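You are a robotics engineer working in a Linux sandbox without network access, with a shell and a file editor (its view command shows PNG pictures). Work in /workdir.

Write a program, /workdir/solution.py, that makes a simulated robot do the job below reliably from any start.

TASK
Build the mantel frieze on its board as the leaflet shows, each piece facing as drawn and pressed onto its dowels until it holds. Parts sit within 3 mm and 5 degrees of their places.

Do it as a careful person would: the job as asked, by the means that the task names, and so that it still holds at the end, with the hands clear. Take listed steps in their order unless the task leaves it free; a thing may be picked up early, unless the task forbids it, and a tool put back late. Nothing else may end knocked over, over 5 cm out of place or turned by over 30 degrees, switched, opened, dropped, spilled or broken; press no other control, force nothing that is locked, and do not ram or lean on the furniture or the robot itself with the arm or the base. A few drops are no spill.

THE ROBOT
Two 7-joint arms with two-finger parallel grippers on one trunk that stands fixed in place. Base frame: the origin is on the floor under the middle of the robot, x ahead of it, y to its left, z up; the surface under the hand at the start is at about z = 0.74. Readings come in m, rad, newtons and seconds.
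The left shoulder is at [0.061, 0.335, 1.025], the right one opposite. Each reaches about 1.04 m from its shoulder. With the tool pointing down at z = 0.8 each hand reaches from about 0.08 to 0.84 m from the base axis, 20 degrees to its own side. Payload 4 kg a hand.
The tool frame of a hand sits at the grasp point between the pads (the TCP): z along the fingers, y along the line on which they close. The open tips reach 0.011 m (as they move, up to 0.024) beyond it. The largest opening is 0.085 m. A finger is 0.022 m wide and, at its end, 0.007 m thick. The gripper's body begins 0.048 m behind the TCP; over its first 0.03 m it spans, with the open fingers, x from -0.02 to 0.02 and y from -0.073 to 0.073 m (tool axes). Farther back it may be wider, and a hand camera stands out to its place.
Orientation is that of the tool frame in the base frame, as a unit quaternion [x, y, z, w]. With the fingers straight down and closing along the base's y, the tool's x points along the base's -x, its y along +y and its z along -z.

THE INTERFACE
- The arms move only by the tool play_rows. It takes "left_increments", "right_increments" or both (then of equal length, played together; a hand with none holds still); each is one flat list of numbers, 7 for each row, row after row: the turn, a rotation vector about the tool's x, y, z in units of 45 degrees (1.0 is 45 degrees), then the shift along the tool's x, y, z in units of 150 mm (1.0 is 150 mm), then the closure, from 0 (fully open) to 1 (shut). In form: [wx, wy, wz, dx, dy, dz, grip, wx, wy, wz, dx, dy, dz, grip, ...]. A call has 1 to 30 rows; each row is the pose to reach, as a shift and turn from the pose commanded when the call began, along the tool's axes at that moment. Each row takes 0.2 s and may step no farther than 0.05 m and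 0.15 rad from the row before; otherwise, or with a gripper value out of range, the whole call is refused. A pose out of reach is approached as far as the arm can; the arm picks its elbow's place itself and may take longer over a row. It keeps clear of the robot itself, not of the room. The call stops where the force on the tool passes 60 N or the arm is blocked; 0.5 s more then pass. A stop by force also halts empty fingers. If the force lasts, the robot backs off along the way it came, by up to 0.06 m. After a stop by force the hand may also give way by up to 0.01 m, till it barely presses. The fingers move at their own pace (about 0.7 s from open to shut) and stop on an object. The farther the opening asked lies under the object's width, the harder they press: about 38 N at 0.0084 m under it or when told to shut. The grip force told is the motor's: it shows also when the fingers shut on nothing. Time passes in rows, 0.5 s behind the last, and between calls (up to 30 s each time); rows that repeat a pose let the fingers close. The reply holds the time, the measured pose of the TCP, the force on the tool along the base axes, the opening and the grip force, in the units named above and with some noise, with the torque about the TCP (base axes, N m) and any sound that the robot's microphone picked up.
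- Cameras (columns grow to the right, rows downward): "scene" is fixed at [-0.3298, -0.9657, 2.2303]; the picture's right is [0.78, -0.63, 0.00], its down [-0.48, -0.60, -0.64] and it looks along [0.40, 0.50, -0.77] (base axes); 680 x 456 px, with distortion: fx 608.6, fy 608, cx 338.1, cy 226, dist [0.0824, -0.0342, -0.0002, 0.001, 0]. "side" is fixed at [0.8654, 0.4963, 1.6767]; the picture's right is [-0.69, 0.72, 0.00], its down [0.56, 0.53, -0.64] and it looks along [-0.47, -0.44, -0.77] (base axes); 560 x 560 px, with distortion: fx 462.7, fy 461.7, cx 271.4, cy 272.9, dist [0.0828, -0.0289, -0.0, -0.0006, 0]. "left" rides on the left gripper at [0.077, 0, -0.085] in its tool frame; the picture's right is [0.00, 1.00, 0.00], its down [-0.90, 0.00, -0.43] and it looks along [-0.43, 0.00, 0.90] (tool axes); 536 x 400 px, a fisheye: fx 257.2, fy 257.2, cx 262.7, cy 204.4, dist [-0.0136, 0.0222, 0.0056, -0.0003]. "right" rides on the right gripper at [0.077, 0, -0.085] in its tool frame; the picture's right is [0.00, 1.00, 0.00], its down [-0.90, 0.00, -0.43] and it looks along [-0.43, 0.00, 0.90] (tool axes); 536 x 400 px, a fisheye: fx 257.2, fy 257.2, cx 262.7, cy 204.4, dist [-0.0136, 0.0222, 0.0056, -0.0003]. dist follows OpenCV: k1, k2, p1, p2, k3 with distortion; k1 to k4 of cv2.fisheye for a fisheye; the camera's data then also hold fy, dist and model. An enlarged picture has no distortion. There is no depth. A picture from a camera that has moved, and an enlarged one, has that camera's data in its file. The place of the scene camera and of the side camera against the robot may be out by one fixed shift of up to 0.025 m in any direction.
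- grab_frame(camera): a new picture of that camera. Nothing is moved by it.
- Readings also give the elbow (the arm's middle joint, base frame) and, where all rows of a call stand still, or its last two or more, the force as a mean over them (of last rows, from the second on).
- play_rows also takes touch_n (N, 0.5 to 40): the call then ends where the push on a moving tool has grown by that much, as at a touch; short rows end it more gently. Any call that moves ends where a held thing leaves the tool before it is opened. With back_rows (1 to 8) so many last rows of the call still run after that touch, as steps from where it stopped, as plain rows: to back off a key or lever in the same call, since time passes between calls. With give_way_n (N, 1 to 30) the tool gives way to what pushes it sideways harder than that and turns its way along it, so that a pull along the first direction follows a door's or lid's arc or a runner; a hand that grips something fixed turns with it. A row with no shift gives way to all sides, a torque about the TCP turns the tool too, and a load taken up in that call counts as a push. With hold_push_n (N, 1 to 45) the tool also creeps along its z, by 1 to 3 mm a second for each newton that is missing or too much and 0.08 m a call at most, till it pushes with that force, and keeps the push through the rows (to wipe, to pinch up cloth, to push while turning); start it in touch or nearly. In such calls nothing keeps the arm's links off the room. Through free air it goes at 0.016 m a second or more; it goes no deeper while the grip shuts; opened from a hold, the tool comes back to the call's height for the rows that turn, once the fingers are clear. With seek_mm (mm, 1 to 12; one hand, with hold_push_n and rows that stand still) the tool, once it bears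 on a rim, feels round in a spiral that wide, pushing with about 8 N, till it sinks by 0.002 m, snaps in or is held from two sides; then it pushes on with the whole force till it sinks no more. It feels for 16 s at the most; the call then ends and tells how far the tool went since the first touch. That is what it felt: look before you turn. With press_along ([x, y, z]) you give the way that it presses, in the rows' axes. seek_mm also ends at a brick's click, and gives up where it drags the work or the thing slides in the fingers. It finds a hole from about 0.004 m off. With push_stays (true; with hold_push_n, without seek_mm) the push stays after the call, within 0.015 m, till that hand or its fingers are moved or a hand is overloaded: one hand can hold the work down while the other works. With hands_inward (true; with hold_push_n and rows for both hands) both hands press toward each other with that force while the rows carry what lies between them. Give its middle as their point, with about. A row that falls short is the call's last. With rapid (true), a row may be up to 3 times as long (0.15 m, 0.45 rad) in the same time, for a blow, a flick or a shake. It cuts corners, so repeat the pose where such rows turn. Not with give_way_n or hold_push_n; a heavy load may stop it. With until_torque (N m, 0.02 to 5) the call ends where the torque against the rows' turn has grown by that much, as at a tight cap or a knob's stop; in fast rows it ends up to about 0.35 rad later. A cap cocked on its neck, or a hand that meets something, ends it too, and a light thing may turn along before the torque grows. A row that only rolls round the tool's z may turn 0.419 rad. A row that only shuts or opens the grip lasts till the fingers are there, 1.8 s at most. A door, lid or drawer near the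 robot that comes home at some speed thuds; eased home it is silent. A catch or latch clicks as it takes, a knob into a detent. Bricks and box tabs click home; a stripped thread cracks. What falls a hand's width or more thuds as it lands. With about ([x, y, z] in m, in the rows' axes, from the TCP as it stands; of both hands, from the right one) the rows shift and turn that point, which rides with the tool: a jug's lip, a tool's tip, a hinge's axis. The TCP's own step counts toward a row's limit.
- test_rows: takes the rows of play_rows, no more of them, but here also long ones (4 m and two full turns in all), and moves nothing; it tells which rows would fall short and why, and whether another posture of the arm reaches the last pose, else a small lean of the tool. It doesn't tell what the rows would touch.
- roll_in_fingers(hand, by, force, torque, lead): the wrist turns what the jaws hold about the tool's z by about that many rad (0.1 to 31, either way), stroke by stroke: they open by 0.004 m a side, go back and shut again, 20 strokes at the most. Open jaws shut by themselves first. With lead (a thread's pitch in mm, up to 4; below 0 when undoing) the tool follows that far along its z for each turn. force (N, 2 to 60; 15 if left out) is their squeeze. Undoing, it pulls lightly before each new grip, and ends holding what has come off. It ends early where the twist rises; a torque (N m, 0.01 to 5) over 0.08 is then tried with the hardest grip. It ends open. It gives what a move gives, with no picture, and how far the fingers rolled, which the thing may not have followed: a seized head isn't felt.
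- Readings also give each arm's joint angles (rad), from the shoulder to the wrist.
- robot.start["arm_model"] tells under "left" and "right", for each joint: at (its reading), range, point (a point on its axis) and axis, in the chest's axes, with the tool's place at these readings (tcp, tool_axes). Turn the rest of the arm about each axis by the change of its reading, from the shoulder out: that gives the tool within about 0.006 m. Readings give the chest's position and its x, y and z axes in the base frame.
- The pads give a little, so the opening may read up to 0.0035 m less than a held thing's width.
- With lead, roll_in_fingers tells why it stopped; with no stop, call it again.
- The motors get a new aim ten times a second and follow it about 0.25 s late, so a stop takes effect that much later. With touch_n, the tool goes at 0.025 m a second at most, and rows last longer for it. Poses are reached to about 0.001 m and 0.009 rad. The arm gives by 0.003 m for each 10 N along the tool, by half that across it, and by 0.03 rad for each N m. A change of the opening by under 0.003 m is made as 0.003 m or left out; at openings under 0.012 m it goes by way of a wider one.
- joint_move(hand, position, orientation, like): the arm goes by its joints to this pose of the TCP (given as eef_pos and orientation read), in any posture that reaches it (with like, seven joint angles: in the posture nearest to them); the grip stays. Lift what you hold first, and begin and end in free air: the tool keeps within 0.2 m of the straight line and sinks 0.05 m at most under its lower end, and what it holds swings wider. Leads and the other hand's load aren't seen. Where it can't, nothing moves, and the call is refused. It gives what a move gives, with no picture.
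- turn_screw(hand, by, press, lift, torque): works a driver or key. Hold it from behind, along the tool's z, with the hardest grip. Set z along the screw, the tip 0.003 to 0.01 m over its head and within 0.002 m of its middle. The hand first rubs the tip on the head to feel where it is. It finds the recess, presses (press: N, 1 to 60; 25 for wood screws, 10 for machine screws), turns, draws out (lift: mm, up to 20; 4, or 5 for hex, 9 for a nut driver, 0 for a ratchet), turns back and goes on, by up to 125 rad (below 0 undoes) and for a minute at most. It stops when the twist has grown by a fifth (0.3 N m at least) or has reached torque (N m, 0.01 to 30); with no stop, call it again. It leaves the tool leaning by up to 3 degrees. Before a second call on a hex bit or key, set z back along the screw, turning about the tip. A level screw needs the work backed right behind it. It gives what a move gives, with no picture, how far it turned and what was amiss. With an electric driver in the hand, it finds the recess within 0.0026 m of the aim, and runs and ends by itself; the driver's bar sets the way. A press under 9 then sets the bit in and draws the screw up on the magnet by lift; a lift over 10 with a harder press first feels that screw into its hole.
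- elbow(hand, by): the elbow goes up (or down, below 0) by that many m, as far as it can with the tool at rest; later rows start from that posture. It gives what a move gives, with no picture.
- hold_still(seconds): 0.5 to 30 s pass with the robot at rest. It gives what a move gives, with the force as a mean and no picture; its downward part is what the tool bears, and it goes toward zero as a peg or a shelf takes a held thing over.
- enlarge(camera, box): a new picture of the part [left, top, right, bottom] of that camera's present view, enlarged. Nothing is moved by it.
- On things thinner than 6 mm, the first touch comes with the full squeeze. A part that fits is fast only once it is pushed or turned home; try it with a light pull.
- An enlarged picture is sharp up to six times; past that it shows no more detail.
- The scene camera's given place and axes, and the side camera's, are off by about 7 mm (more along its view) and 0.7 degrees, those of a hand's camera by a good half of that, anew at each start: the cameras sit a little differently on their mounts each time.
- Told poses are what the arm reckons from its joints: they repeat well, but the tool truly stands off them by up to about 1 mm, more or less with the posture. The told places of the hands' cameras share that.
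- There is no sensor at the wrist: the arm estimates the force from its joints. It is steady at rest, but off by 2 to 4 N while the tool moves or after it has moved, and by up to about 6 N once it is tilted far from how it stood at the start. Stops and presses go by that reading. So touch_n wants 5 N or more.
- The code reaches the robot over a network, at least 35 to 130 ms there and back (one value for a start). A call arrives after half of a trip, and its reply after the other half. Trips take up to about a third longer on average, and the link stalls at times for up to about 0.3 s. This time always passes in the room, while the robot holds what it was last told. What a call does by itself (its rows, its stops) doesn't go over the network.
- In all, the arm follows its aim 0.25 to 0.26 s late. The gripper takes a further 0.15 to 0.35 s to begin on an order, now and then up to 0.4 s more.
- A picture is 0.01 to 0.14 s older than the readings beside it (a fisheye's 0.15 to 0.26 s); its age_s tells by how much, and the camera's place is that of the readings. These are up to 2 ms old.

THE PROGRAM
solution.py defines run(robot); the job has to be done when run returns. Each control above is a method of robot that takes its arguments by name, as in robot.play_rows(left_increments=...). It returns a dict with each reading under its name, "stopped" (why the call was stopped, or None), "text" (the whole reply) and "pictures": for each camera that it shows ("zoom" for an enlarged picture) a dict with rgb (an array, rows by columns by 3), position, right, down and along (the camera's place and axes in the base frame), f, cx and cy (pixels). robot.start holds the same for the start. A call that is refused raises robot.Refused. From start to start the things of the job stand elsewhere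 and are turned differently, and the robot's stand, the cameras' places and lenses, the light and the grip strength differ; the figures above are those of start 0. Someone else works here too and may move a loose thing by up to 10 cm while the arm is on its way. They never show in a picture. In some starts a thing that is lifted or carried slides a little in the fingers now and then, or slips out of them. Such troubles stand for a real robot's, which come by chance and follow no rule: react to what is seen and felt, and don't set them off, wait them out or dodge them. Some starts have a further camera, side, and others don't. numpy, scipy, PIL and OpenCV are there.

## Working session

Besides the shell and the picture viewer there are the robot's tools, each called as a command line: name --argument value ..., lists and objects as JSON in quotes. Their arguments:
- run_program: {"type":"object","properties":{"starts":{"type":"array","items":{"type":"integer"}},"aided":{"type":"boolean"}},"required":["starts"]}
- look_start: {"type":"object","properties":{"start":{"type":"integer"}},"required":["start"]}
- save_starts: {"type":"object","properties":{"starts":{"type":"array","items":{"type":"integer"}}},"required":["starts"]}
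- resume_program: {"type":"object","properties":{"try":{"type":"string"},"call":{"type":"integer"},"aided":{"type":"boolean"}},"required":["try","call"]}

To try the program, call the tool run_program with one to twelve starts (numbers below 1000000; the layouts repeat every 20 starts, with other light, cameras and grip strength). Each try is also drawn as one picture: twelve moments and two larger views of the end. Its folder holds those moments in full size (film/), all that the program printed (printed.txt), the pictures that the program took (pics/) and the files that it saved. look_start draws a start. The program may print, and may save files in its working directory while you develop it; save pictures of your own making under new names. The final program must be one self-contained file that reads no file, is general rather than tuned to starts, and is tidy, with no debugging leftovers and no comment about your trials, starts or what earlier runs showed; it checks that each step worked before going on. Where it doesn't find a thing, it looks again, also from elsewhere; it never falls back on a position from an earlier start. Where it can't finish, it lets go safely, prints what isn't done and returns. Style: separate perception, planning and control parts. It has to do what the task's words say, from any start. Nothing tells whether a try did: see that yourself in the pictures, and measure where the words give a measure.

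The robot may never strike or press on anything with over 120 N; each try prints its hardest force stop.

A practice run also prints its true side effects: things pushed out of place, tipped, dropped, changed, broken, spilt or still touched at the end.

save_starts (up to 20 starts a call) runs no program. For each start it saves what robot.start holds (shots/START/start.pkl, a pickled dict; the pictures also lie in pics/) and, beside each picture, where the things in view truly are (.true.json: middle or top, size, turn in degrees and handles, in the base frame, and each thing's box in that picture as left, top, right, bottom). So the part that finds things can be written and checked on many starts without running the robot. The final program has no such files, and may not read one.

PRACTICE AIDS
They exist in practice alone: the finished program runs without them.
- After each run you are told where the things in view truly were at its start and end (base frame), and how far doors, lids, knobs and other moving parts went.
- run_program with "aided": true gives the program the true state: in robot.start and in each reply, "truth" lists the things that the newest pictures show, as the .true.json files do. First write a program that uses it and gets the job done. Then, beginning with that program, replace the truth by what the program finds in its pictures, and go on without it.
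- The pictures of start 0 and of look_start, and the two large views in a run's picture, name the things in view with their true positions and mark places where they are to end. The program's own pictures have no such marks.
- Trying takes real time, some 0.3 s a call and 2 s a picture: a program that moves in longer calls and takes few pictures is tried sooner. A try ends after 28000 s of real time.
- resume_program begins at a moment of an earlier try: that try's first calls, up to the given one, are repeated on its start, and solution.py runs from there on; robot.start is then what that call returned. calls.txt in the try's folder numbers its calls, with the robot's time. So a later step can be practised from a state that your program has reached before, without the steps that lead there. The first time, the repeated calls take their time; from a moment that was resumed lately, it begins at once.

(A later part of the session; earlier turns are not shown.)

```bash
cd /workdir; cat src/45_plan*
```

```text
# ======================================================================================
# Planning, part 2: grips, and the moves that bring a piece to its place
# ======================================================================================

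FINGER_SLACK = 8 * MM       # the fingers open this much wider than the piece
LIFT = shift(z=46 * MM)     # every grip must also be in reach this far up
STAND_OFF = shift(z=-0.1)   # along the tool: from where a hand comes in to take over from the other
STEEPEST = 62 * DEG         # the most that a gripping hand may lean
CLEAR_SIGHT = np.array([-np.sin(7 * DEG), 0, np.cos(7 * DEG)])      # from the camera, past the fingers
VIEWING_ATTITUDES = np.array([hand_pose((0, 0, 0), yaw * DEG, pitch * DEG) @ turn(EX, roll * DEG)
                              for yaw in range(0, 360, 15) for pitch in range(-57, 44, 10)
                              for roll in range(-40, 41, 10)])


def tilt_of(tools):
    return np.arccos(np.clip(-tools[..., 2, 2], -1, 1))


def fingertips_on(point, yaw, pitch):
    """The tool's pose when its shut fingertips bear on this point of a level face."""
    tool = hand_pose((0, 0, 0), yaw, pitch)
    return shift(*point - tool[:3, :3] @ (0.011 * np.sign(pitch), 0, finger_reach(0.0))) @ tool


class Grips:
    """The ways to hold one kind of piece: tool poses in the piece's frame, widths and costs."""

    def __init__(self, kind):
        self.groups, poses, costs = [], [], []
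        for axis, extra in kind.pinches.items():
            width = kind.high[axis] - kind.low[axis]
            tools, cost = self._across(kind, axis, width)
            if not len(tools):
                continue
            throat = finger_reach(width) - (0.052 if width < 0.035 else 0.046)
            knuckles = (-0.019, -width / 2, -0.06), (0.019, width / 2, throat)
            palm = Boxes([(np.eye(4), [*hand_boxes(width)[6:], knuckles])])
            free = palm.gaps(tools, Boxes([(np.eye(4), kind.boxes)]), 5 * MM) > 3 * MM
            self.groups.append((width, len(poses) + np.arange(free.sum())))
            poses.extend(tools[free])
            costs.extend(cost[free] + extra)
        self.poses, self.costs = np.array(poses), np.array(costs)
        self.widths = np.concatenate([np.full(len(members), width) for width, members in self.groups])

    @staticmethod
    def _across(kind, axis, width):
        """Grips that close along this axis; they cost more the less they cover and the farther off centre."""
        closing, first, second = np.roll(np.eye(3), -axis, 0)
        low, high = np.clip(kind.boxes[0], -0.06, 0.06)
        low[axis] = high[axis] = kind.middle[axis]
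        face = np.array(list(itertools.product(*[np.arange(a + 0.5 * MM, b, MM) if b > a else [a]
                                                 for a, b in zip(low, high)])))
        floors = np.unique([-rest[2, :3].round(6) + 0.0 for rest in kind.all_rests], axis=0)
        angles, gaps = np.arange(0, 360, 10), [1.7, 5.5, 10, 18, 27]        # gaps: under the fingertips
        offsets = [0] if kind is ROSETTE else [0, 3.5, -3.5, 7, -7, 12, -12, 18, -18]
        if kind.is_long:
            angles, gaps = np.arange(0, 360, 7.5), gaps + [8.7, 14, 29]
            offsets = [0, 6, -6, 12, -12, 19, -19, 27, -27]
        tools, costs = [], []
        for angle, offset in itertools.product(angles * DEG, offsets):
            along = np.cos(angle) * first + np.sin(angle) * second
            across = np.cross(closing, along)
            line = (low + high) / 2 + offset * MM * across
            drops = [((kind.hull.corners @ down).max() - line @ down - 0.011 * abs(across @ down), down)
                     for down in floors if along @ down > np.cos(STEEPEST)]
            depths = {round((drop - gap * MM) / (along @ down), 4) for drop, down in drops for gap in gaps}
            for depth in depths:
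                tip = line + depth * along
                behind = (tip - face) @ along
                held = (np.abs((face - tip) @ across) < 0.011) & (behind > 0) & (behind < 0.036)
                if held.sum() < (70 if kind.is_long else 40):
                    continue
                lever = face[held].mean(0) - kind.middle
                cost = (2.0 * max(1 - held.sum() / 240, 0) ** 1.5
                        + (lever[1] / 0.016 if kind.is_long else np.linalg.norm(lever) / 0.018) ** 2)
                for side in (1, -1) if cost < 2.5 else ():
                    axes = np.c_[side * across, side * closing, along]
                    tools.append(pose(axes, tip - finger_reach(width) * along))
                    costs.append(cost + 2.5 * (held.sum() < 70))
        return np.array(tools), np.array(costs)


class Move:
    """One arm takes a piece from one pose to another: a slot, a spot on the table, or the other hand."""

    def __init__(self, piece, arm, start, hold, width, goal, slot):
        self.piece, self.arm, self.start, self.goal, self.slot = piece, arm, start, goal, slot
        self.hold, self.width = hold, width     # the tool's pose in the piece's frame; the width gripped
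        self.onward = None                      # the other hand's move


class Planner:
    """Chooses grips, moves and poses of the hands, from the scene as it is believed to be."""

    REGRIP_COST = 2.5

    def __init__(self, scene, arms):
        self.scene, self.arms = scene, arms
        self.grips = {kind: Grips(kind) for kind in LEAFLET_ORDER}
        self.failures = []      # (arm, tool pose) that did not work

    def _other(self, arm):
        return self.arms[1 - self.arms.index(arm)]

    def _strain(self, arm, tools, lifts=(np.eye(4), LIFT)):
        """The arm's strain at these poses, and a penalty near those that have failed."""
        strain = np.mean([arm.reach.strain(lift @ tools) for lift in lifts], 0)
        for failed, tool in self.failures:
            if failed is arm:
                strain = strain + 2.0 * ((np.linalg.norm(tools[..., :3, 3] - tool[:3, 3], axis=-1) < 0.03)
                                         & ((tools[..., :3, :3] * tool[:3, :3]).sum((-1, -2)) > 2.85))
        return strain

    def _rate(self, grips, places, obstacles=None, easy_tilt=38 * DEG):
        """Cost of each arm and grip at each of these poses, which differ only by level moves."""
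        costs = np.full((len(places), len(self.arms), len(grips.poses)), np.inf, np.float32)
        for width, members in grips.groups:
            hand = Boxes([(np.eye(4), hand_boxes(width, FINGER_SLACK))])
            tools = places[0] @ grips.poses[members]
            clear = hand.lowest(tools) > self.scene.table_height + 1.0 * MM
            members = members[clear & (tilt_of(tools) < STEEPEST)]
            tools = np.array(places)[:, None] @ grips.poses[members]
            cost = np.stack([self._strain(arm, tools) for arm in self.arms], 1)
            cost += (tilt_of(tools[0]) / easy_tilt) ** 2
            if obstacles is not None:
                in_reach = np.isfinite(cost).any(1)
                gaps = np.zeros(in_reach.shape)
                gaps[in_reach] = hand.gaps(tools[in_reach], obstacles, 5 * MM)
                cost += np.where(gaps < 1.0 * MM, np.inf, 0.5 * (1 - gaps / (5 * MM)) ** 2)[:, None]
            costs[:, :, members] = cost
        return costs.reshape(len(places), -1)

    def _spots(self, piece, obstacles):
        """Free spots on the table: some that both arms reach best, some roomy ones near the piece."""
        points = Grid(self.scene.table_outline.min(0), self.scene.table_outline.max(0), 0.015,
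                      self.scene.table_height + 0.008).points.reshape(-1, 3)
        local = np.einsum("pni,nij->pnj", points[:, None] - obstacles.middles, obstacles.axes)
        room = np.linalg.norm(np.maximum(np.abs(local) - obstacles.halves, 0), axis=2).min(1)
        room = np.minimum(room, self.scene.inside_table(points) - 0.015)
        stretch = np.array([np.hypot(*(points - arm.reach.shoulder).T[:2]) for arm in self.arms])
        detour = np.linalg.norm(points - piece.middle, axis=1)
        spots = []
        for order, least, spacing in ((stretch.max(0), 0.04, 0.03), (stretch.max(0), 0.07, 0.05),
                                      (detour + np.abs(stretch.min(0) - 0.5), 0.07, 0.07)):
            order = np.where(room > least, order, np.inf)
            for _ in range(12):
                best = order.argmin()
                if np.isfinite(order[best]):
                    spots.append((points[best], 1.5 * detour[best] + max(0.08 - room[best], 0) / 0.06))
                    order[np.linalg.norm(points - points[best], axis=1) < spacing] = np.inf
        return spots

    def _stages(self, piece, obstacles, rests):
        """Poses to set a piece down in, with their costs: one pair of arrays for each way to rest."""
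        kind, spots = piece.kind, self._spots(piece, obstacles)
        body = Boxes([(np.eye(4), kind.boxes)])
        for rest in rests if spots else ():
            places = np.array([shift(*spot[:2], self.scene.table_height) @ turn(EZ, yaw) @ rest
                               for spot, _ in spots for yaw in np.arange(12) * 30 * DEG])
            corners = np.swapaxes(places[:, :3, :3] @ kind.hull.corners.T, 1, 2) + places[:, None, :3, 3]
            on_table = self.scene.inside_table(corners).min(1) > 0.015
            free = on_table & (body.gaps(places, obstacles, 0.02) > 0.012)
            if free.any():
                yield places[free], np.repeat([extra for _, extra in spots], 12)[free]

    def clearance(self, arm, places):
        """Room round the hand that lets go of its load at each of these poses."""
        hand = Boxes([(np.eye(4), hand_boxes(arm.width, FINGER_SLACK))])
        return hand.gaps(places @ arm.hold, self.scene.obstacles(without=arm.load), 5 * MM)

    def resting_place(self, arm):
        """A pose on the table in which the arm can leave its load as it now holds it, or None."""
        piece, hand = arm.load, Boxes([(np.eye(4), hand_boxes(arm.width, FINGER_SLACK))])
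        tools = np.array(piece.kind.all_rests) @ arm.hold
        rest = piece.kind.all_rests[np.argmin(tilt_of(tools) + np.maximum(-hand.lowest(tools), 0) / (5 * MM))]
        for places, costs in self._stages(piece, self.scene.obstacles(without=piece), [rest]):
            tools = places @ arm.hold
            costs = costs + self._strain(arm, tools) + 0.4 * turn_between(arm.aim, tools)
            costs[self.clearance(arm, places) < 3 * MM] = np.inf
            if np.isfinite(costs.min()):
                return places[costs.argmin()]
        return None

    def _takings(self, piece, obstacles):
        """Cost of each arm and grip at the piece as it lies, with a row for each of its symmetries."""
        grips = self.grips[piece.kind]
        costs = [self._rate(grips, [piece.pose @ symmetry], obstacles) for symmetry in piece.kind.symmetries]
        return np.concatenate(costs) + np.tile(grips.costs, len(self.arms))

    def _move(self, piece, takings, choice, goal, slot=None):
        grips = self.grips[piece.kind]
        arm, grip = divmod(choice, len(grips.poses))
        start = piece.pose @ piece.kind.symmetries[takings[:, choice].argmin()]
        return Move(piece, self.arms[arm], start, grips.poses[grip], grips.widths[grip], goal, slot)

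    def crowding(self, piece):
        """The loose pieces that lie close to this one, the closest first."""
        body = Boxes([(np.eye(4), piece.kind.boxes)])
        gaps = {other: body.gaps(piece.pose[None], Boxes([(other.pose, other.kind.boxes)]), 0.06)[0]
                for other in self.scene.loose if other is not piece}
        return sorted((other for other in gaps if gaps[other] < 0.04), key=gaps.get)

    def move_aside(self, piece, crowded):
        """A move that leaves the piece on the table, well away from the crowded one, or None."""
        obstacles, grips = self.scene.obstacles(without=piece), self.grips[piece.kind]
        takings, rest = self._takings(piece, obstacles), piece.kind.nearest_rest(piece.pose)
        room = [(crowded.pose, [(crowded.kind.low - 0.03, crowded.kind.high + 0.03)])]
        for places, extras in self._stages(piece, self.scene.obstacles(piece, room), [rest]):
            extras = extras + 0.4 * turn_between(piece.pose, places)
            best = np.argsort((self._rate(grips, places) + takings.min(0)).min(1) + extras)[:20]
            costs = self._rate(grips, places[best], obstacles) + takings.min(0) + extras[best, None]
            stage, choice = np.unravel_index(costs.argmin(), costs.shape)
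            if np.isfinite(costs[stage, choice]):
                return self._move(piece, takings, choice, places[best[stage]])
        return None

    def next_move(self, piece):
        """The first move of the cheapest way to bring the piece to a free slot, or None."""
        kind, obstacles = piece.kind, self.scene.obstacles(without=piece)
        grips = self.grips[kind]
        gripping = np.tile(grips.costs, len(self.arms))
        ends = [(self.scene.board @ slot @ symmetry, slot)
                for slot in self.scene.free_slots(kind) for symmetry in kind.symmetries]
        takings = self._takings(piece, obstacles)
        at_end = self._rate(grips, [end for end, _ in ends], obstacles, 25 * DEG)
        first, last = takings.min(0), at_end.min(0)
        direct = (first + last).argmin()
        cost = first[direct] + last[direct]
        if cost > self.REGRIP_COST + first.min() + (last + gripping).min():
            rest = kind.nearest_rest(piece.pose)
            further = kind.rests if rest[2, 2] < -0.5 else [kind.rests[0], rest]
            for rests, count in ((kind.rests[:1], 1), (further, 3)):
                staged = self._by_stages(piece, obstacles, rests, count, first, last, cost)
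                if staged:
                    return self._move(piece, takings, *staged)
                if np.isfinite(cost):
                    break
        if not np.isfinite(cost):
            return None
        return self._move(piece, takings, direct, *ends[at_end[:, direct].argmin()])

    def _by_stages(self, piece, obstacles, rests, count, first, last, ceiling):
        """First grip and first stage of the best way by up to so many stages, if it beats the ceiling.

        Grips at a stage are only checked against the obstacles once a best way leads through it."""
        grips = self.grips[piece.kind]
        gripping = np.tile(grips.costs, len(self.arms)).astype(np.float32)
        groups = list(self._stages(piece, obstacles, rests))
        if not groups:
            return None
        stages, extras = map(np.concatenate, zip(*groups))
        costs = np.concatenate([self._rate(grips, places) for places, _ in groups])
        extras = extras + self.REGRIP_COST
        checked = set()
        while len(checked) < 150:
            onward, levels = last, []
            for _ in range(count):
                from_stage = (costs + (gripping + onward)).min(1) + extras
                levels.append((onward, from_stage))
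                onward = np.minimum(last, (costs + from_stage[:, None].astype(np.float32)).min(0))
            choice = grip = (first + onward).argmin()
            if not first[choice] + onward[choice] < ceiling - 1e-3:
                return None
            chain = []
            for onward, from_stage in levels[::-1]:
                stage = (costs[:, grip] + from_stage).argmin()
                if last[grip] <= costs[stage, grip] + from_stage[stage]:
                    break
                chain.append(stage)
                grip = (costs[stage] + gripping + onward).argmin()
            if checked.issuperset(chain):
                return choice, stages[chain[0]]
            for stage in set(chain) - checked:
                costs[stage] = self._rate(grips, [stages[stage]], obstacles)[0]
                checked.add(stage)
        return None

    def handover(self, piece):
        """A move that stands a toppled piece up by passing it from hand to hand, or None."""
        kind, obstacles = piece.kind, self.scene.obstacles(without=piece)
        grips, takings = self.grips[kind], self._takings(piece, obstacles)
        if piece.pose[2, 2] > 0.7 or not np.isfinite(takings).any():
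            return None
        for places, extras in self._stages(piece, obstacles, kind.rests[:1]):
            some = np.argsort(self._rate(grips, places).min(1) + extras)[:150:5]
            leavings = self._rate(grips, places[some], obstacles) + extras[some, None]
            first, last = takings.min(0).reshape(2, -1), leavings.min(0).reshape(2, -1) + grips.costs
            ways = [(*way, giver) for giver, arm in enumerate(self.arms)
                    for way in self._meetings(kind, arm, first[giver], last[1 - giver], obstacles)]
            if ways:
                _, give, take, symmetry, meeting, giver = min(ways, key=lambda way: way[0])
                move = self._move(piece, takings, giver * len(grips.poses) + give, meeting)
                stage = some[leavings[:, (1 - giver) * len(grips.poses) + take].argmin()]
                move.onward = Move(piece, self.arms[1 - giver], meeting, symmetry @ grips.poses[take],
                                   grips.widths[take], places[stage] @ inverse(symmetry), None)
                return move
        return None

    def _meetings(self, kind, giver, first, last, obstacles):
        """Pairs of grips that keep clear of each other, each as (cost, the giver's grip, the taker's grip,
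        the symmetry that this goes with, the piece's pose in the air)."""
        grips, taker = self.grips[kind], self._other(giver)
        body = Boxes([(np.eye(4), kind.boxes)])
        spots = np.array([shift(x, 0, self.scene.table_height + 0.17) @ turn(EZ, yaw)
                          for x in (0.38, 0.45, 0.52) for yaw in np.arange(24) * 15 * DEG])
        gives = np.argsort(first)[:np.isfinite(first).sum()]
        for give in gives[::len(gives) // 80 + 1]:
            giving = Boxes([(grips.poses[give], hand_boxes(grips.widths[give], FINGER_SLACK))])
            for (width, members), symmetry in itertools.product(grips.groups, kind.symmetries):
                members = members[np.isfinite(last[members])]
                tools = symmetry @ grips.poses[members]
                gaps = Boxes([(np.eye(4), hand_boxes(width, FINGER_SLACK))]).gaps(tools, giving, 0.02)
                costs = np.where(gaps > 8 * MM, last[members] - gaps / 0.01, np.inf)
                if not np.isfinite(costs).any():
                    continue
                holds = grips.poses[give], tools[costs.argmin()]
                places = spots @ tipped_onto(holds[0][:3, 2] + holds[1][:3, 2]) @ shift(*-kind.middle)
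                hands = [(giver, places @ holds[0]), (taker, places @ holds[1])]
                apart = sum(arm.reach.wrist(tool)[:, 1] * arm.side for arm, tool in hands)
                strain = sum(self._strain(arm, tool, (np.eye(4),)) + arm.reach.strain(tool @ STAND_OFF)
                             for arm, tool in hands)
                room = body.gaps(places, obstacles, 0.1)
                strain = np.where((apart > 0.25) & (room > 0.03), strain - 4 * apart - 15 * room, np.inf)
                if np.isfinite(strain).any():
                    yield (first[give] + costs.min() + strain.min(), give, members[costs.argmin()], symmetry,
                           places[strain.argmin()])

    def _slides(self, piece, obstacles, height):
        """Level ways, with their costs, along which a piece that is held down at this height can be slid
        without tipping over or meeting anything; each way is an array of shifts."""
        kind, body = piece.kind, Boxes([(np.eye(4), piece.kind.boxes)])
        for direction in np.c_[circle(1, 24), np.zeros(24)] @ turn(EZ, heading(self.scene.board))[:3, :3].T:
            footing = ((kind.high - kind.low) / 2 / (np.abs(direction @ piece.pose[:3, :3]) + 1e-6)).min()
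            way = np.array([shift(*direction * length) for length in np.arange(11) * 0.01])
            gaps = body.gaps(way @ piece.pose, obstacles, 0.04)
            inside = np.array([self.scene.inside_table(apply(place, kind.hull.corners)).min()
                               for place in way @ piece.pose])
            free = (gaps > min(gaps[0], 5 * MM) - 0.3 * MM) & (inside > min(inside[0], 0.015) - 0.3 * MM)
            for end in (3, 6, 10):
                if footing > 0.6 * height and free[:end + 1].all():
                    gripping = self._takings(Piece(kind, way[end] @ piece.pose), obstacles).min()
                    yield min(gripping, 10) + 0.1 * end - gaps[end] / 0.02, way[:end + 1]

    def drag(self, piece):
        """Arm, pose and shift for shut fingertips to slide a piece to where it can be gripped, or None."""
        obstacles, hand = self.scene.obstacles(without=piece), Boxes([(np.eye(4), hand_boxes(0.0))])
        top = np.r_[piece.middle[:2], apply(piece.pose, piece.kind.hull.corners)[:, 2].max()]
        tools = np.array([fingertips_on(top, yaw * DEG, pitch * DEG)
                          for yaw in range(0, 360, 15) for pitch in range(-50, 51, 10)])
        slides = self._slides(piece, obstacles, top[2] - self.scene.table_height)
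        for _, way in sorted(slides, key=lambda slide: slide[0]):
            room = np.min([hand.gaps(step @ shift(z=-3 * MM) @ tools, obstacles, 0.01) for step in way], 0)
            costs = np.array([self._strain(arm, tools) + self._strain(arm, way[-1] @ tools)
                              for arm in self.arms])
            costs += np.where(room > 2 * MM, (tilt_of(tools) / (25 * DEG)) ** 2 - room / 0.01, np.inf)
            arm, best = np.unravel_index(costs.argmin(), costs.shape)
            if np.isfinite(costs[arm, best]):
                return self.arms[arm], tools[best], way[-1]
        return None

    def press_pose(self, piece, offset):
        """Arm and pose whose shut fingertips bear on the crown of a piece that is home, or None."""
        kind, hand = piece.kind, Boxes([(np.eye(4), hand_boxes(0.0))])
        tools, costs = [], []
        for yaw, pitch, aside in itertools.product(np.arange(24) * 15 * DEG, np.arange(-40, 41, 8) * DEG,
                                                   np.array([0, 2, 4, 6]) * MM):
            if not pitch or aside <= 2 * MM:
                point = kind.crown + np.r_[offset, 0] + kind.away * aside * EX
                tools.append(piece.pose @ fingertips_on(point, yaw, pitch))
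                costs.append((pitch / (20 * DEG)) ** 2 + 0.3 * bool(pitch) + aside / 0.01)
        tools = np.array(tools)
        gaps = hand.gaps(tools, self.scene.obstacles(without=piece), 4 * MM)
        clear = hand.gaps(shift(z=2 * MM) @ tools, Boxes([(piece.pose, kind.boxes)]), 2 * MM) > 1.0 * MM
        costs = np.where(clear & (gaps > 1.2 * MM), costs + (1 - gaps / (4 * MM)) ** 2, np.inf)
        costs = np.array([costs + self._strain(arm, tools) + 3 * np.linalg.norm(arm.aim[:3, 3] - piece.middle)
                          + 0.4 * turn_between(arm.aim, tools) for arm in self.arms])
        arm, best = np.unravel_index(costs.argmin(), costs.shape)
        return (self.arms[arm], tools[best]) if np.isfinite(costs[arm, best]) else None

    def viewpoint(self, arm, target, distance, sight=-EZ, attitude=None, wide=None):
        """Cost and pose of a hand that sees the target from about that distance and direction.

        It may be asked to keep near an attitude, or to lay the picture's width along a line."""
        tools = VIEWING_ATTITUDES.copy()
        sights = tools[:, :3, :3] @ CLEAR_SIGHT
        tools[:, :3, 3] = target - distance * sights - tools[:, :3, :3] @ arm.mount[:3, 3]
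        costs = (self._strain(arm, tools, (np.eye(4),)) + 2 * np.linalg.norm(target - arm.reach.shoulder)
                 + (np.arccos(np.clip(sights @ unit(np.asarray(sight)), -1, 1)) / (14 * DEG)) ** 2)
        costs += 0.4 * turn_between(arm.aim, tools) if attitude is None else 2 * turn_between(attitude, tools)
        if wide is not None:
            costs += 12 * (1 - (tools[:, :3, 1] @ wide) ** 2)
        order = np.argsort(costs)[:min(300, np.isfinite(costs).sum())]
        hand = Boxes([(np.eye(4), hand_boxes(arm.opening))])
        obstacles = self._obstacles_for(arm) if self._other(arm).load else self.scene.obstacles()
        free = order[hand.gaps(tools[order], obstacles, 0.03) > 0.025]
        return (costs[free[0]], tools[free[0]]) if len(free) else (np.inf, None)

    def clear_above(self, arm):
        """The lowest pose straight over the hand's at which the fingers can open and shut freely."""
        hand = Boxes([(np.eye(4), [box for opening in np.linspace(0, max(arm.width, arm.opening), 5)
                                   for box in hand_boxes(opening)[:4]])])
        tools = np.array([shift(z=height) @ arm.aim for height in np.arange(0, 0.1, 0.005)])
        free = hand.gaps(tools, self.scene.obstacles(), 0.01) > 0.006
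        return tools[free.argmax() if free.any() else -1]

    def _obstacles_for(self, arm):
        """The things on the table, and the other hand."""
        other = self._other(arm)
        room = hand_boxes(other.opening) + np.array([-0.015, 0.015])[:, None]
        return self.scene.obstacles(arm.load, [(other.aim, room)])

    def route(self, arm, goal):
        """Rows that lead straight up, across just over everything on the way, and straight down."""
        carried = [(inverse(arm.hold), arm.load.kind.boxes)] if arm.load else []
        widths = (arm.width,) if arm.load else (arm.width, arm.opening)
        body = Boxes([(np.eye(4), hand_boxes(width)) for width in widths] + carried)
        obstacles = self._obstacles_for(arm)
        way = arm.reach.sweep(arm.aim, goal, arm.joints[6])
        lowest = body.lowest(np.array(way))
        best, best_gap = None, -np.inf
        for floor in self.scene.table_height + np.array([0.04, 0.052, 0.066, 0.085, 0.12, 0.18, 0.28]):
            across = [arm.reach.pulled_in(shift(z=max(floor - low, 0)) @ tool)
                      for tool, low in zip(way, lowest)]
            dense = across[:1] + [tool for a, b in zip(across, across[1:]) for tool in straight(a, b, 0.012)]
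            gap = body.gaps(np.array(dense), obstacles, 0.011).min()
            if gap > best_gap + 1e-4:
                best, best_gap = across, gap
            if gap > 0.0105:
                break
        rows = straight(arm.aim, best[0], 0.015) + best[:1]
        for a, b in zip(best, best[1:]):
            rows += straight(a, b, 0.045, turn_step=0.14)
        return rows + best[-1:] + straight(best[-1], goal, 0.015)
```

```bash
cd /workdir; sed -n 1,330p src/70_job*
```

```text
# ======================================================================================
# Control, part 2: moving about, and looking
# ======================================================================================

class Scout:
    """Moves the hands through free air, and uses their cameras to learn the scene."""

    SURVEY = ((0.40, 0.47, 0, -8), (0.40, 0.18, 0, -8),         # the camera's x and y; yaw, pitch
              (0.66, 0.10, 180, -12), (0.66, 0.50, 180, -12))
    SURVEY_HEIGHT = 1.16
    WIDE = box_corners((-0.75, -1.0, 1), (0.75, 0.55, 1))        # in the camera's frame
    CALIBRATION = ((170, 0, 0.11), (80, -15, 0.13), (0, 0, 0.13),    # yaw, pitch; y on the board
                   (0, -25, 0.03), (0, 22, 0.05))
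    EASY_POSTURE = (-0.8, 0.4, 0.0, 1.9, 0.0, 1.1, 0.0)

    def __init__(self, body, scene, planner):
        self.body, self.scene, self.planner = body, scene, planner

    def go(self, arm, goal, tolerance=5 * MM):
        arrived = self.body.play(arm, self.planner.route(arm, goal) + [goal] * 2)
        miss = to_twist(inverse(goal) @ arm.pose)
        if not arrived or max(np.linalg.norm(miss[:3]), 0.1 * np.linalg.norm(miss[3:])) > tolerance:
            self.planner.failures.append((arm, goal))
            raise Setback(f"the {arm.name} hand did not get to its pose")

    def park(self, arm):
        if np.linalg.norm(arm.aim[:3, 3] - arm.home[:3, 3]) > 0.03:
            self.go(arm, arm.home, 0.03)

    def make_ready(self, arm):
        """Clear the other arm out of the way, and unwind this one if its shoulder has flipped."""
        if not self.body.other(arm).load:
            self.park(self.body.other(arm))
        if not arm.load and (np.abs(arm.joints[[0, 2]]).max() > 2.2 or arm.joints[1] < -0.3):
            self.park(arm)
            self.body.change_posture(arm, self.EASY_POSTURE)

    def take_viewpoint(self, arms, target, distance, sight=-EZ, **wishes):
        """Bring the camera of the arm that suits best to look at the target; returns that arm."""
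        choices = [(*self.planner.viewpoint(arm, target, distance, sight, **wishes), arm) for arm in arms]
        _, tool, arm = min(choices, key=lambda choice: choice[0])
        if tool is None:
            raise Setback("there is no pose to look from")
        self.make_ready(arm)
        self.go(arm, tool, 0.02)
        return arm

    def look_at(self, target, distance, field, sight=-EZ, **wishes):
        """A picture of the field, which is a set of points round the target."""
        return self.body.look(self.take_viewpoint(self.body.arms, target, distance, sight, **wishes), field)

    def survey(self, nudge):
        """Wide pictures of the whole table, as {arm: views}."""
        views = {arm: [] for arm in self.body.arms}
        for arm in self.body.arms:
            self.make_ready(arm)
            arm.opening = MAX_OPENING       # shut fingers would hide the middle of the picture
            for x, y, yaw, pitch in self.SURVEY:
                tool = hand_pose((0, 0, 0), yaw * DEG, pitch * DEG)
                tool[:3, 3] = np.add((x, y * arm.side, self.SURVEY_HEIGHT), nudge) - (tool @ arm.mount)[:3, 3]
                self.go(arm, arm.reach.pulled_in(tool), 0.03)
                views[arm].append(self.body.look_ahead(arm, self.WIDE, 4 * MM))
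            change = table_warmth(views[arm])
            arm.table_warmth += change
            for view in views[arm]:
                view.warmth -= change
        return views

    def calibrate(self, arm):
        """Find how the camera truly sits on the hand, from pictures of the board's dowels."""
        views, fits = [], []
        for yaw, pitch, y in self.CALIBRATION:
            board = self.scene.board
            target = board[:3, 3] + EY * y * arm.side
            attitude = hand_pose((0, 0, 0), yaw * DEG * arm.side, pitch * DEG)
            self.take_viewpoint([arm], target, 0.21, attitude[:3, :3] @ CLEAR_SIGHT, attitude=attitude)
            view = self.body.look(arm, target + box_corners((-0.1, -0.1, 0), (0.1, 0.1, 0)))
            ways = [board] if fits else [board, board @ turn(EZ, np.pi)]
            fit = max((fit_board(view, way) for way in ways), key=lambda fit: fit.matches[0].weights.sum())
            if len(fit.matches[0].points) >= 12:
                views.append(view)
                fits.append(fit)
                self.scene.board = fit.pose
        if len(fits) < 4:
            raise Setback("the board's dowels did not show")
        mount, board, scatter = solve_mount(views, fits, arm.mount, self.scene.board)
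        if scatter > 2:
            raise Setback("the pictures of the board did not agree")
        arm.mount, arm.board = mount, board

    def take_bearings(self, nudge):
        """Learn the whole scene; the nudge shifts the survey's viewpoints."""
        scene, survey = self.scene, self.survey(nudge)
        views = [view for arm_views in survey.values() for view in arm_views]
        overview = Overview(views, scene.table_height)
        scene.board = overview.board()
        if scene.board is None:
            raise Setback("the board was not found")
        scene.stand = overview.stand(scene.board)
        if not scene.stand:
            raise Setback("the leaflet's stand was not found")
        for arm in self.body.arms[::-1]:
            self.calibrate(arm)
            for view in survey[arm]:
                view.camera = view.tool @ arm.mount
        middle = np.mean([arm.board[:3, 3] for arm in self.body.arms], 0)
        scene.board = shift(*middle) @ turn(EZ, heading(arm.board))
        scene.table_height = middle[2] - BOARD_THICKNESS * MM
        overview = Overview(views, scene.table_height)
        scene.table_outline = overview.table_outline()
        scene.stand = overview.stand(scene.board) or scene.stand
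        refresh(scene, views, scene.table_outline.min(0), scene.table_outline.max(0))

    def survey_again(self, nudge):
        scene, views = self.scene, [view for arm_views in self.survey(nudge).values() for view in arm_views]
        doubted = [piece for piece in scene.loose if scene.surplus(piece.kind) > 0]
        refresh(scene, views, scene.table_outline.min(0), scene.table_outline.max(0), doubted)
        scene.blocked, scene.is_stale = [], False

    def whole_view(self, piece, border=0.025):
        """A picture of the piece with a border round it, and the corners of that field."""
        corners = apply(piece.pose, box_corners(piece.kind.low - border, piece.kind.high + border))
        if piece.kind.is_long:
            return self.look_at(piece.middle, 0.275 + border, corners, wide=piece.pose[:3, 1]), corners
        return self.look_at(piece.middle, 0.175 + border, corners), corners

    def ends(self, piece):
        """A strip's ends, each with the level direction it faces; first the one that is easier to look at."""
        def effort(end):
            point, sight = end[0], -EZ - 1.1 * end[1]
            return min(self.planner.viewpoint(arm, point, 0.19, sight)[0] for arm in self.body.arms)

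        along = unit(piece.pose[:3, 1] * (1, 1, 0))
        return sorted(((piece.middle + way * piece.kind.high[1], way) for way in (along, -along)), key=effort)

    def inspect(self, piece):
        """Identify a piece on the table anew from close by; returns what is found in its stead."""
        view, corners = self.whole_view(piece)
        found = refresh(self.scene, [view], corners.min(0)[:2] - 0.03, corners.max(0)[:2] + 0.03, [piece])
        found = [new for new in found if new.distance_to(piece.middle) < 0.01]
        for new in found:
            for end, outward in self.ends(new) if new.kind.is_long else ():
                field = end + box_corners((-0.035,) * 3, (0.035,) * 3)
                end_view = self.look_at(end, 0.19, field, -EZ - 1.1 * outward)
                if read_profile(new, end_view, [view], self.scene.table_height) > 0.9:
                    break
            new.inspected = True
        return found

    def seek(self, lost):
        """Look for a piece that has been moved, or has fallen, near where it was."""
        scene, kind = self.scene, lost.kind
        scene.forget([lost])
        point, outward, radius = lost.middle, EY, 0.15
        sights = [(0, 0.35, -1), (0.35, 0, -1), (0, -0.35, -1)]
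        if kind.is_long:
            lost.pose = kind.settled(lost.pose, scene.table_height)
            view, corners = self.whole_view(lost, 0.08)
            found = refresh(scene, [view], corners.min(0)[:2], corners.max(0)[:2])
            strips = [piece for piece in found if piece.kind.is_long]
            if any(gap_round(scene, piece) > 5 * MM for piece in strips):
                return
            scene.forget(found)
            (point, outward), radius = self.ends((strips or [lost])[0])[0], 0.11
            sights = [-EZ - ahead * outward + aside * np.cross(EZ, outward)
                      for ahead, aside in ((0.3, 0.35), (0.8, 0), (0.3, -0.35))]
        point = np.r_[point[:2], scene.table_height]
        field = point + box_corners((-radius, -radius, 0), (radius, radius, 0))
        views = [self.look_at(point, 2 * radius, field, sight) for sight in sights]
        piece = search(scene, views, kind, point, radius, outward)
        if piece and piece.askew and kind.is_long:
            views.append(self.whole_view(piece)[0])
            rough, piece.pose = piece.pose, fit_freely(scene, views, piece, 4 * MM, point).pose
            if not is_possible(scene, piece):
                piece.pose = rough

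    def search_further(self, kind):
        """Look for a piece that the scene lacks: each step of this generator looks somewhere else."""
        yield self.survey_again((0.03, 0, -0.02))
        for x, y in ((0.04, 0), (-0.06, 0), (-0.16, 0)) if kind.is_long else ((0, 0.17), (0, 0), (0, -0.17)):
            yield self.seek(Piece(kind, self.scene.board @ shift(x, y)))
        yield self.survey_again((-0.03, 0.04, -0.04))

    def candidates(self, kind):
        """The likeliest loose pieces of this kind, or else those that may have been taken for another."""
        loose = sorted(self.scene.loose, key=lambda piece: -piece.score)
        return ([piece for piece in loose if piece.kind is kind][:len(self.scene.free_slots(kind))]
                or [piece for piece in loose if piece.kind.is_long == kind.is_long
                    and self.scene.surplus(piece.kind) > 0 and not piece.inspected and not piece.askew])

    def find(self, kind, near):
        """A loose piece of this kind that has just been seen from close by, or None."""
        searches = self.search_further(kind)
        for _ in range(30):
            if not self.candidates(kind) and not any(self.candidates(kind) for _ in searches):
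                break
            piece = min(self.candidates(kind),
                        key=lambda piece: (not piece.askew, np.linalg.norm(piece.middle - near)))
            if piece.askew and piece.inspected:
                piece.inspected = False     # whatever is done next may shift it
                return piece
            found = [] if piece.askew else self.inspect(piece)
            for new in found:
                if new.kind is kind:
                    return new
            if not found:
                self.seek(piece)
        return None


# ======================================================================================
# Control, part 3: handling one piece
# ======================================================================================

class Handler:
    """Picks a piece up, sets it down or onto its dowels, and presses it home."""

    CLOSE = box_corners((-0.7, -0.65, 1), (0.7, 0.65, 1))        # in the camera's frame
    HOVER = 35 * MM
    OVER_DOWELS = (DOWEL_HEIGHT + 2.5) * MM
    SEATED = 3.5 * MM           # a piece that has dropped onto its dowels stands lower than this
    ASIDE = 2.5 * MM            # a piece comes down this much farther from its neighbours
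    GIVE = 0.15 * MM            # by this much the hand gives way to each newton from the side
    PRESS_FORCE = 42.0

    def __init__(self, body, scene, planner, scout):
        self.body, self.scene, self.planner, self.scout = body, scene, planner, scout

    def over(self, tool):
        """The pose that the fingers come down from: above, and square to the line they close on."""
        return shift(*self.HOVER * unit(EZ - tool[2, 1] * tool[:3, 1])) @ tool

    def approach(self, arm, tool, width):
        self.scout.make_ready(arm)
        arm.opening = min(width + FINGER_SLACK, MAX_OPENING)
        self.scout.go(arm, self.over(tool))

    def grasp(self, arm, piece, tool, width):
        self.body.glide(arm, tool, step=0.005, touch_n=9)
        if np.linalg.norm(arm.pose[:3, 3] - tool[:3, 3]) > 3 * MM:
            self.planner.failures.append((arm, tool))
            raise Setback(f"the fingers met something on their way to the {piece.kind.name}")
        self.body.set_fingers(arm, 0.0)
        if not -3.5 * MM < arm.width - width < 2 * MM:
            self.planner.failures.append((arm, tool))
            raise Setback(f"the fingers did not close on the {piece.kind.name} as they should")
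        arm.load, arm.hold, arm.load_width = piece, inverse(piece.pose) @ tool, width

    def check_load(self, arm):
        arm.load.pose = arm.pose @ inverse(arm.hold)
        if arm.width < arm.load_width - 4.5 * MM:
            raise Setback(f"the {arm.load.kind.name} slipped in the fingers")

    def pick(self, move):
        arm, piece = move.arm, move.piece
        grip = inverse(piece.pose) @ move.start @ move.hold
        self.approach(arm, piece.pose @ grip, move.width)
        if not track(self.scene, self.body.look_ahead(arm, self.CLOSE), piece):
            raise Setback(f"the {piece.kind.name} is not where it was")
        piece.pose = piece.pose @ grip @ inverse(move.hold)
        self.body.glide(arm, self.over(piece.pose @ move.hold), rest=0)
        self.grasp(arm, piece, piece.pose @ move.hold, move.width)
        piece.askew = False
        self.body.glide(arm, shift(z=self.HOVER) @ arm.aim, step=0.012, rest=0)
        self.check_load(arm)

    def ease_off(self, arm):
        """Take back the part of a downward move that only loaded the arm."""
        overtravel = arm.pose[2, 3] - arm.aim[2, 3]
        if overtravel > 1.5 * MM:
            self.body.glide(arm, shift(z=overtravel - 0.5 * MM) @ arm.aim, rest=0)

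    def release(self, arm):
        """Open the fingers a little, and draw them up off the piece."""
        arm.load = None
        self.body.set_fingers(arm, arm.width + FINGER_SLACK)
        self.body.glide(arm, self.over(arm.aim), step=0.012, rest=0)

    def sight_load(self, arm, at_board, observer=None, may_have_slid=False):
        """Measure the load's pose, and the board's beside it; returns the arm's own view."""
        scene, piece = self.scene, arm.load
        self.check_load(arm)
        views = [self.body.look_ahead(arm, self.CLOSE)]
        tool = views[0].tool
        if at_board:
            scene.set_board(board_in_view(scene, views[0], arm.board, piece.middle))
        if observer:
            end = piece.middle + piece.pose[:3, 1] * 0.19 * np.sign(piece.pose[1, 1] * observer.side)
            view = self.body.look(observer, end + box_corners((-0.06, -0.06, -0.05), (0.06, 0.06, 0.03)))
            view.camera = scene.board @ inverse(board_in_view(scene, view, observer.board, end)) @ view.camera
            views.append(view)
        fit = locate_held(scene, views, piece, tool, may_have_slid)
        if fit.support < FOUND and not may_have_slid:
            fit = locate_held(scene, views, piece, tool, True)
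        if fit.support < FOUND:
            raise Setback(f"the {piece.kind.name} does not lie in the fingers as it should")
        piece.pose, arm.hold = fit.pose, inverse(fit.pose) @ tool
        return views[0]

    def carry(self, arm, goal):
        self.scout.go(arm, goal @ arm.hold)
        self.check_load(arm)

    def shift_load(self, arm, goal, **options):
        """A short move that takes the load from its measured pose to the goal."""
        self.body.glide(arm, goal @ inverse(arm.load.pose) @ arm.aim, step=0.008, **options)
        self.check_load(arm)

    def set_down(self, arm, goal):
        piece = arm.load
        self.carry(arm, shift(z=self.HOVER) @ goal)
        self.sight_load(arm, False, may_have_slid=True)
        self.shift_load(arm, shift(z=self.HOVER) @ goal, rest=0)
        self.shift_load(arm, shift(z=-1 * MM) @ goal, touch_n=8)
        if piece.middle[2] - apply(goal, piece.kind.middle)[2] > 5 * MM:
            self.scene.blocked.append((goal, piece.kind.boxes))
            self.scene.is_stale = True
            raise Setback(f"something is in the way under the {piece.kind.name}")
        piece.pose = shift(*(piece.middle - apply(goal, piece.kind.middle))[:2]) @ goal
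        self.release(arm)

    def pass_on(self, move):
        """Carry the load to where the other hand takes it, and draw back."""
        giver, taker, piece = move.arm, move.onward.arm, move.piece
        self.carry(giver, move.goal)
        self.sight_load(giver, False, may_have_slid=True)
        tool = piece.pose @ move.onward.hold
        self.scout.make_ready(taker)
        taker.opening = min(move.onward.width + FINGER_SLACK, MAX_OPENING)
        self.scout.go(taker, tool @ STAND_OFF)
```

```bash
cd /workdir; sed -n 330,620p src/70_job*
```

```text
        self.scout.go(taker, tool @ STAND_OFF)
        try:
            self.body.glide(taker, tool @ shift(z=-self.HOVER), rest=0)
            self.grasp(taker, piece, tool, move.onward.width)
        finally:
            idle = giver if taker.load else taker
            idle.load = None
            self.body.set_fingers(idle, max(idle.opening, idle.width + FINGER_SLACK))
            self.body.glide(idle, idle.aim @ STAND_OFF, step=0.012)
        self.scout.park(giver)

    def empty(self, arm):
        """Get rid of whatever is between the fingers: a load is left on a free part of the table."""
        piece = arm.load
        if piece:
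            self.body.set_fingers(arm, 0.0)
            piece.pose = arm.pose @ inverse(arm.hold)
            if arm.width > 6 * MM:
                self.scout.make_ready(arm)
                goal = self.planner.resting_place(arm)
                if goal is not None:
                    self.scout.go(arm, shift(z=self.HOVER) @ goal @ arm.hold, 0.01)
                self.body.glide(arm, shift(z=-self.HOVER - 0.015) @ arm.aim, step=0.005, touch_n=7)
                piece.pose = arm.pose @ inverse(arm.hold)
            arm.load = None
        if arm.opening == 0 and arm.width > 3 * MM:
            self.release(arm)

    def hole_offsets(self, piece, place):
        """How far the piece's holes stand from where they would be at that place, in its axes."""
        holes = np.c_[piece.kind.holes * MM, np.zeros(len(piece.kind.holes))]
        return apply(inverse(place) @ piece.pose, holes) - holes

    def line_up(self, arm, goal, observer):
        """Bring the holes of the load, which has just been sighted, to where they are at the goal."""
        for _ in range(3):
            self.shift_load(arm, goal)
            if not observer:
                return
            self.sight_load(arm, True, observer)
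            if np.abs(self.hole_offsets(arm.load, goal)[:, :2]).max() < 0.6 * MM:
                return

    def slide_on(self, arm, goal):
        """Lower the load onto its dowels.  Where it sticks, give way to the side and wriggle it."""
        tare, tool = arm.force, shift(z=-1 * MM) @ goal @ inverse(arm.load.pose) @ arm.aim
        self.body.glide(arm, tool, step=0.008, touch_n=14, pressing=True)
        for radius in (0.5 * MM, 1.0 * MM):
            height = arm.pose[2, 3] - tool[2, 3]
            if height < self.SEATED + 1 * MM:
                break
            middle = shift(*(arm.force - tare)[:2] * self.GIVE, max(height - 6.5 * MM, 0)) @ tool
            wriggle = [shift(*point) @ middle for point in circle(radius, 6)]
            self.body.play(arm, [middle, *wriggle, middle, middle], pressing=True)
        self.ease_off(arm)
        self.check_load(arm)

    def insert(self, move):
        """Bring the load over its dowels by eye, and slide it onto them."""
        scene, arm, piece = self.scene, move.arm, move.arm.load
        kind, place = piece.kind, inverse(scene.board) @ move.goal

        def over(height, aside=0.0):
            return scene.board @ shift(x=aside * kind.away, z=height) @ place

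        beside = [other.kind.high[2] for other in scene.placed if abs(other.slot[0, 3] - place[0, 3]) < 0.045]
        clear = max(beside, default=DOWEL_HEIGHT * MM) + 0.014
        self.carry(arm, over(clear, self.ASIDE))
        observer = self.body.other(arm) if kind.is_long else None
        if observer:
            end = apply(over(0.02), (0, 0.2 * observer.side * np.sign(move.goal[1, 1]), 0))
            self.scout.take_viewpoint([observer], end, 0.19, (0.3 * -kind.away, -0.6 * observer.side, -1))
        self.sight_load(arm, True, observer, may_have_slid=True)
        self.shift_load(arm, over(clear, self.ASIDE), rest=0)
        self.shift_load(arm, over(self.OVER_DOWELS, self.ASIDE), touch_n=10)
        self.sight_load(arm, True, observer)
        self.body.snapped = False
        for _ in range(4):
            if self.planner.clearance(arm, over(0)[None])[0] < -0.5 * MM:
                raise Setback(f"the {kind.name} has slid too far in the fingers")
            self.line_up(arm, over(self.OVER_DOWELS), observer)
            self.slide_on(arm, over(0))
            if self.is_seated(arm, place, observer) or not self.draw_off(arm, place, observer):
                break
        else:
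            raise Setback(f"the {kind.name} does not go onto its dowels")
        piece.slot, piece.pose = move.slot, scene.board @ move.slot
        self.release(arm)

    def is_seated(self, arm, place, observer):
        """Whether the load sits low on the dowels of this place on the board."""
        if self.body.snapped:
            return True
        self.sight_load(arm, True, observer)
        offsets = np.abs(self.hole_offsets(arm.load, self.scene.board @ place)).max(0)
        return self.body.snapped or (offsets[2] < self.SEATED and offsets[:2].max() < 4 * MM)

    def draw_off(self, arm, place, observer):
        """Raise the load just clear of its dowels.  If it clings to them, lower it and return False."""
        height = self.hole_offsets(arm.load, self.scene.board @ place)[:, 2].min()
        self.body.glide(arm, shift(z=np.clip(self.OVER_DOWELS - height, 2 * MM, 6 * MM)) @ arm.aim)
        view = self.sight_load(arm, True, observer)
        height = self.hole_offsets(arm.load, self.scene.board @ place)[:, 2].min()
        rise = board_rise(self.scene, view, arm.board, arm.load.middle, height)
        clings = rise > 2.5 * MM or height - rise < self.SEATED
        if clings:
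            self.body.glide(arm, shift(z=-max(rise, 0)) @ arm.pose, step=0.002, pressing=True)
        return not clings

    def point_at(self, arm, tool):
        """Shut the fingers in free air, and bring them just over this pose."""
        self.scout.make_ready(arm)
        if arm.opening > 0:
            self.body.glide(arm, self.planner.clear_above(arm), rest=0)
            self.body.set_fingers(arm, 0.0)
        self.scout.go(arm, shift(z=0.008) @ tool)

    def drag(self, piece):
        """Bear lightly on a piece that cannot be gripped where it lies, and slide it over the table."""
        choice = self.planner.drag(piece)
        if choice is None:
            raise Setback(f"there is no way to bring the {piece.kind.name} to its place")
        arm, tool, way = choice
        self.point_at(arm, tool)
        self.body.glide(arm, shift(z=-0.008) @ tool, step=0.004, touch_n=6)
        bearing = shift(z=-2.5 * MM) @ arm.pose
        stroke = straight(bearing, way @ bearing, 0.006)
        self.body.play(arm, [bearing, bearing, *stroke, stroke[-1]], pressing=True)
        self.body.glide(arm, shift(z=self.HOVER) @ arm.aim, step=0.012)
        piece.pose = way @ piece.pose

    def push(self, arm, tool):
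        """Bear down at this pose with growing force; True if the piece is heard or felt to be home."""
        body = self.body
        body.glide(arm, shift(z=4 * MM) @ tool)
        tare, force = arm.force, np.zeros(3)
        lean_on = np.array([0, 0, -3.0 * MM])
        while body.glide(arm, shift(*lean_on) @ tool, step=0.004, pressing=True) and not body.snapped:
            force = arm.force - tare
            if force[2] > self.PRESS_FORCE or lean_on[2] < -0.04:
                break
            deeper = np.clip((self.PRESS_FORCE + 3 - force[2]) * 0.4, 2, 5) * MM
            lean_on += np.r_[force[:2] * self.GIVE, -deeper]
        is_down = force[2] > self.PRESS_FORCE and abs(arm.pose[2, 3] - tool[2, 3]) < 2.5 * MM
        body.glide(arm, shift(z=0.012) @ tool, step=0.01, rest=1)
        return is_down or body.snapped

    def press(self, piece):
        """Press a piece that sits on its dowels: in the middle, and if need be toward its ends."""
        reach = 0.8 * np.abs(piece.kind.holes).max(0) * MM
        is_home = []
        for offset in (0 * reach, reach, -reach):
            choice = None if self.body.snapped else self.planner.press_pose(piece, offset)
            if choice:
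                self.point_at(*choice)
                is_home.append(self.push(*choice))
        piece.holds = self.body.snapped or any(is_home[-1:])
        if not piece.holds:
            piece.slot = None
            raise Setback(f"the {piece.kind.name} does not go home")


# ======================================================================================
# The job
# ======================================================================================

class Job:
    """Works through the leaflet, one step at a time, and recovers from setbacks."""

    PATIENCE = 20       # steps for one piece

    def __init__(self, robot):
        self.body, self.scene = Body(robot), Scene()
        self.planner = Planner(self.scene, self.body.arms)
        self.scout = Scout(self.body, self.scene, self.planner)
        self.handler = Handler(self.body, self.scene, self.planner, self.scout)
        self.focus = np.array([0.5, 0.0, 0.75])     # where a piece was last taken or left
        self.piece = None                           # the piece in work

    def missing(self):
        """The kinds of the pieces that do not yet hold on the board, in the leaflet's order."""
        done = [piece.kind for piece in self.scene.pieces if piece.holds]
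        return [kind for kind in LEAFLET_ORDER for _ in range(len(kind.slots) - done.count(kind))]

    def move_one(self, kind):
        """Bring a piece of this kind onto its dowels or one stage nearer to them, or make room for it."""
        piece = self.scout.find(kind, self.focus)
        if piece is None:
            raise GiveUp(f"no {kind.name} is to be found")
        self.focus = piece.middle
        move = self.planner.next_move(piece) or self.planner.handover(piece) or self.make_room(piece)
        self.piece = move.piece if move else piece
        if move is None:
            self.handler.drag(piece)
            return
        self.handler.pick(move)
        if move.onward:
            self.handler.pass_on(move)
            move = move.onward
        if move.slot is None:
            self.handler.set_down(move.arm, move.goal)
            self.focus = piece.middle
        else:
            self.handler.insert(move)

    def make_room(self, piece):
        """A move that takes a neighbour away from a piece that the fingers cannot get at, or None."""
        for neighbour in self.planner.crowding(piece):
            for other in [neighbour] if neighbour.askew else self.scout.inspect(neighbour):
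                move = self.planner.move_aside(other, piece)
                if move:
                    return move
        return None

    def recover(self):
        """After a setback: empty the hands, and look for the piece that was in work."""
        for arm in self.body.arms:
            self.handler.empty(arm)
        if self.piece and self.piece.slot is None:
            self.focus = self.piece.middle
            self.scout.seek(self.piece)
        self.piece = None

    def step(self, attempt):
        unpressed = [piece for piece in self.scene.placed if not piece.holds]
        if self.scene.table_outline is None:
            self.scout.take_bearings(np.array([0.02, 0.02, -0.01]) * (attempt % 4))
        elif unpressed:
            self.piece = unpressed[0]
            self.handler.press(self.piece)
        elif self.scene.is_stale:
            self.scout.survey_again((0, 0, 0))
        else:
            self.move_one(self.missing()[0])
        self.piece = None

    def fit_next(self):
        """Work on until one more piece holds."""
        count, trouble = len(self.missing()), None
        for attempt in range(self.PATIENCE):
            try:
                if trouble:
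                    self.recover()
                self.step(attempt)
                trouble = None
            except TROUBLES as setback:
                trouble = setback
            if len(self.missing()) < count:
                return
        raise GiveUp(trouble or f"the {self.missing()[0].name} gets no nearer to its place")

    def build(self):
        while self.missing():
            self.fit_next()

    def clear_hands(self):
        for arm in sorted(self.body.arms, key=lambda arm: arm.load is None):
            for _ in range(3):
                try:
                    self.handler.empty(arm)
                    self.scout.park(arm)
                    break
                except TROUBLES as setback:
                    print(f"While clearing the hands: {setback}.")


def run(robot):
    job = Job(robot)
    try:
        job.build()
        print("The frieze is built, and every piece holds.")
    except GiveUp as reason:
        missing = ", ".join(kind.name for kind in job.missing())
        print(f"Not finished: {reason}. Still to be fitted: {missing}.")
    job.clear_hands()
```

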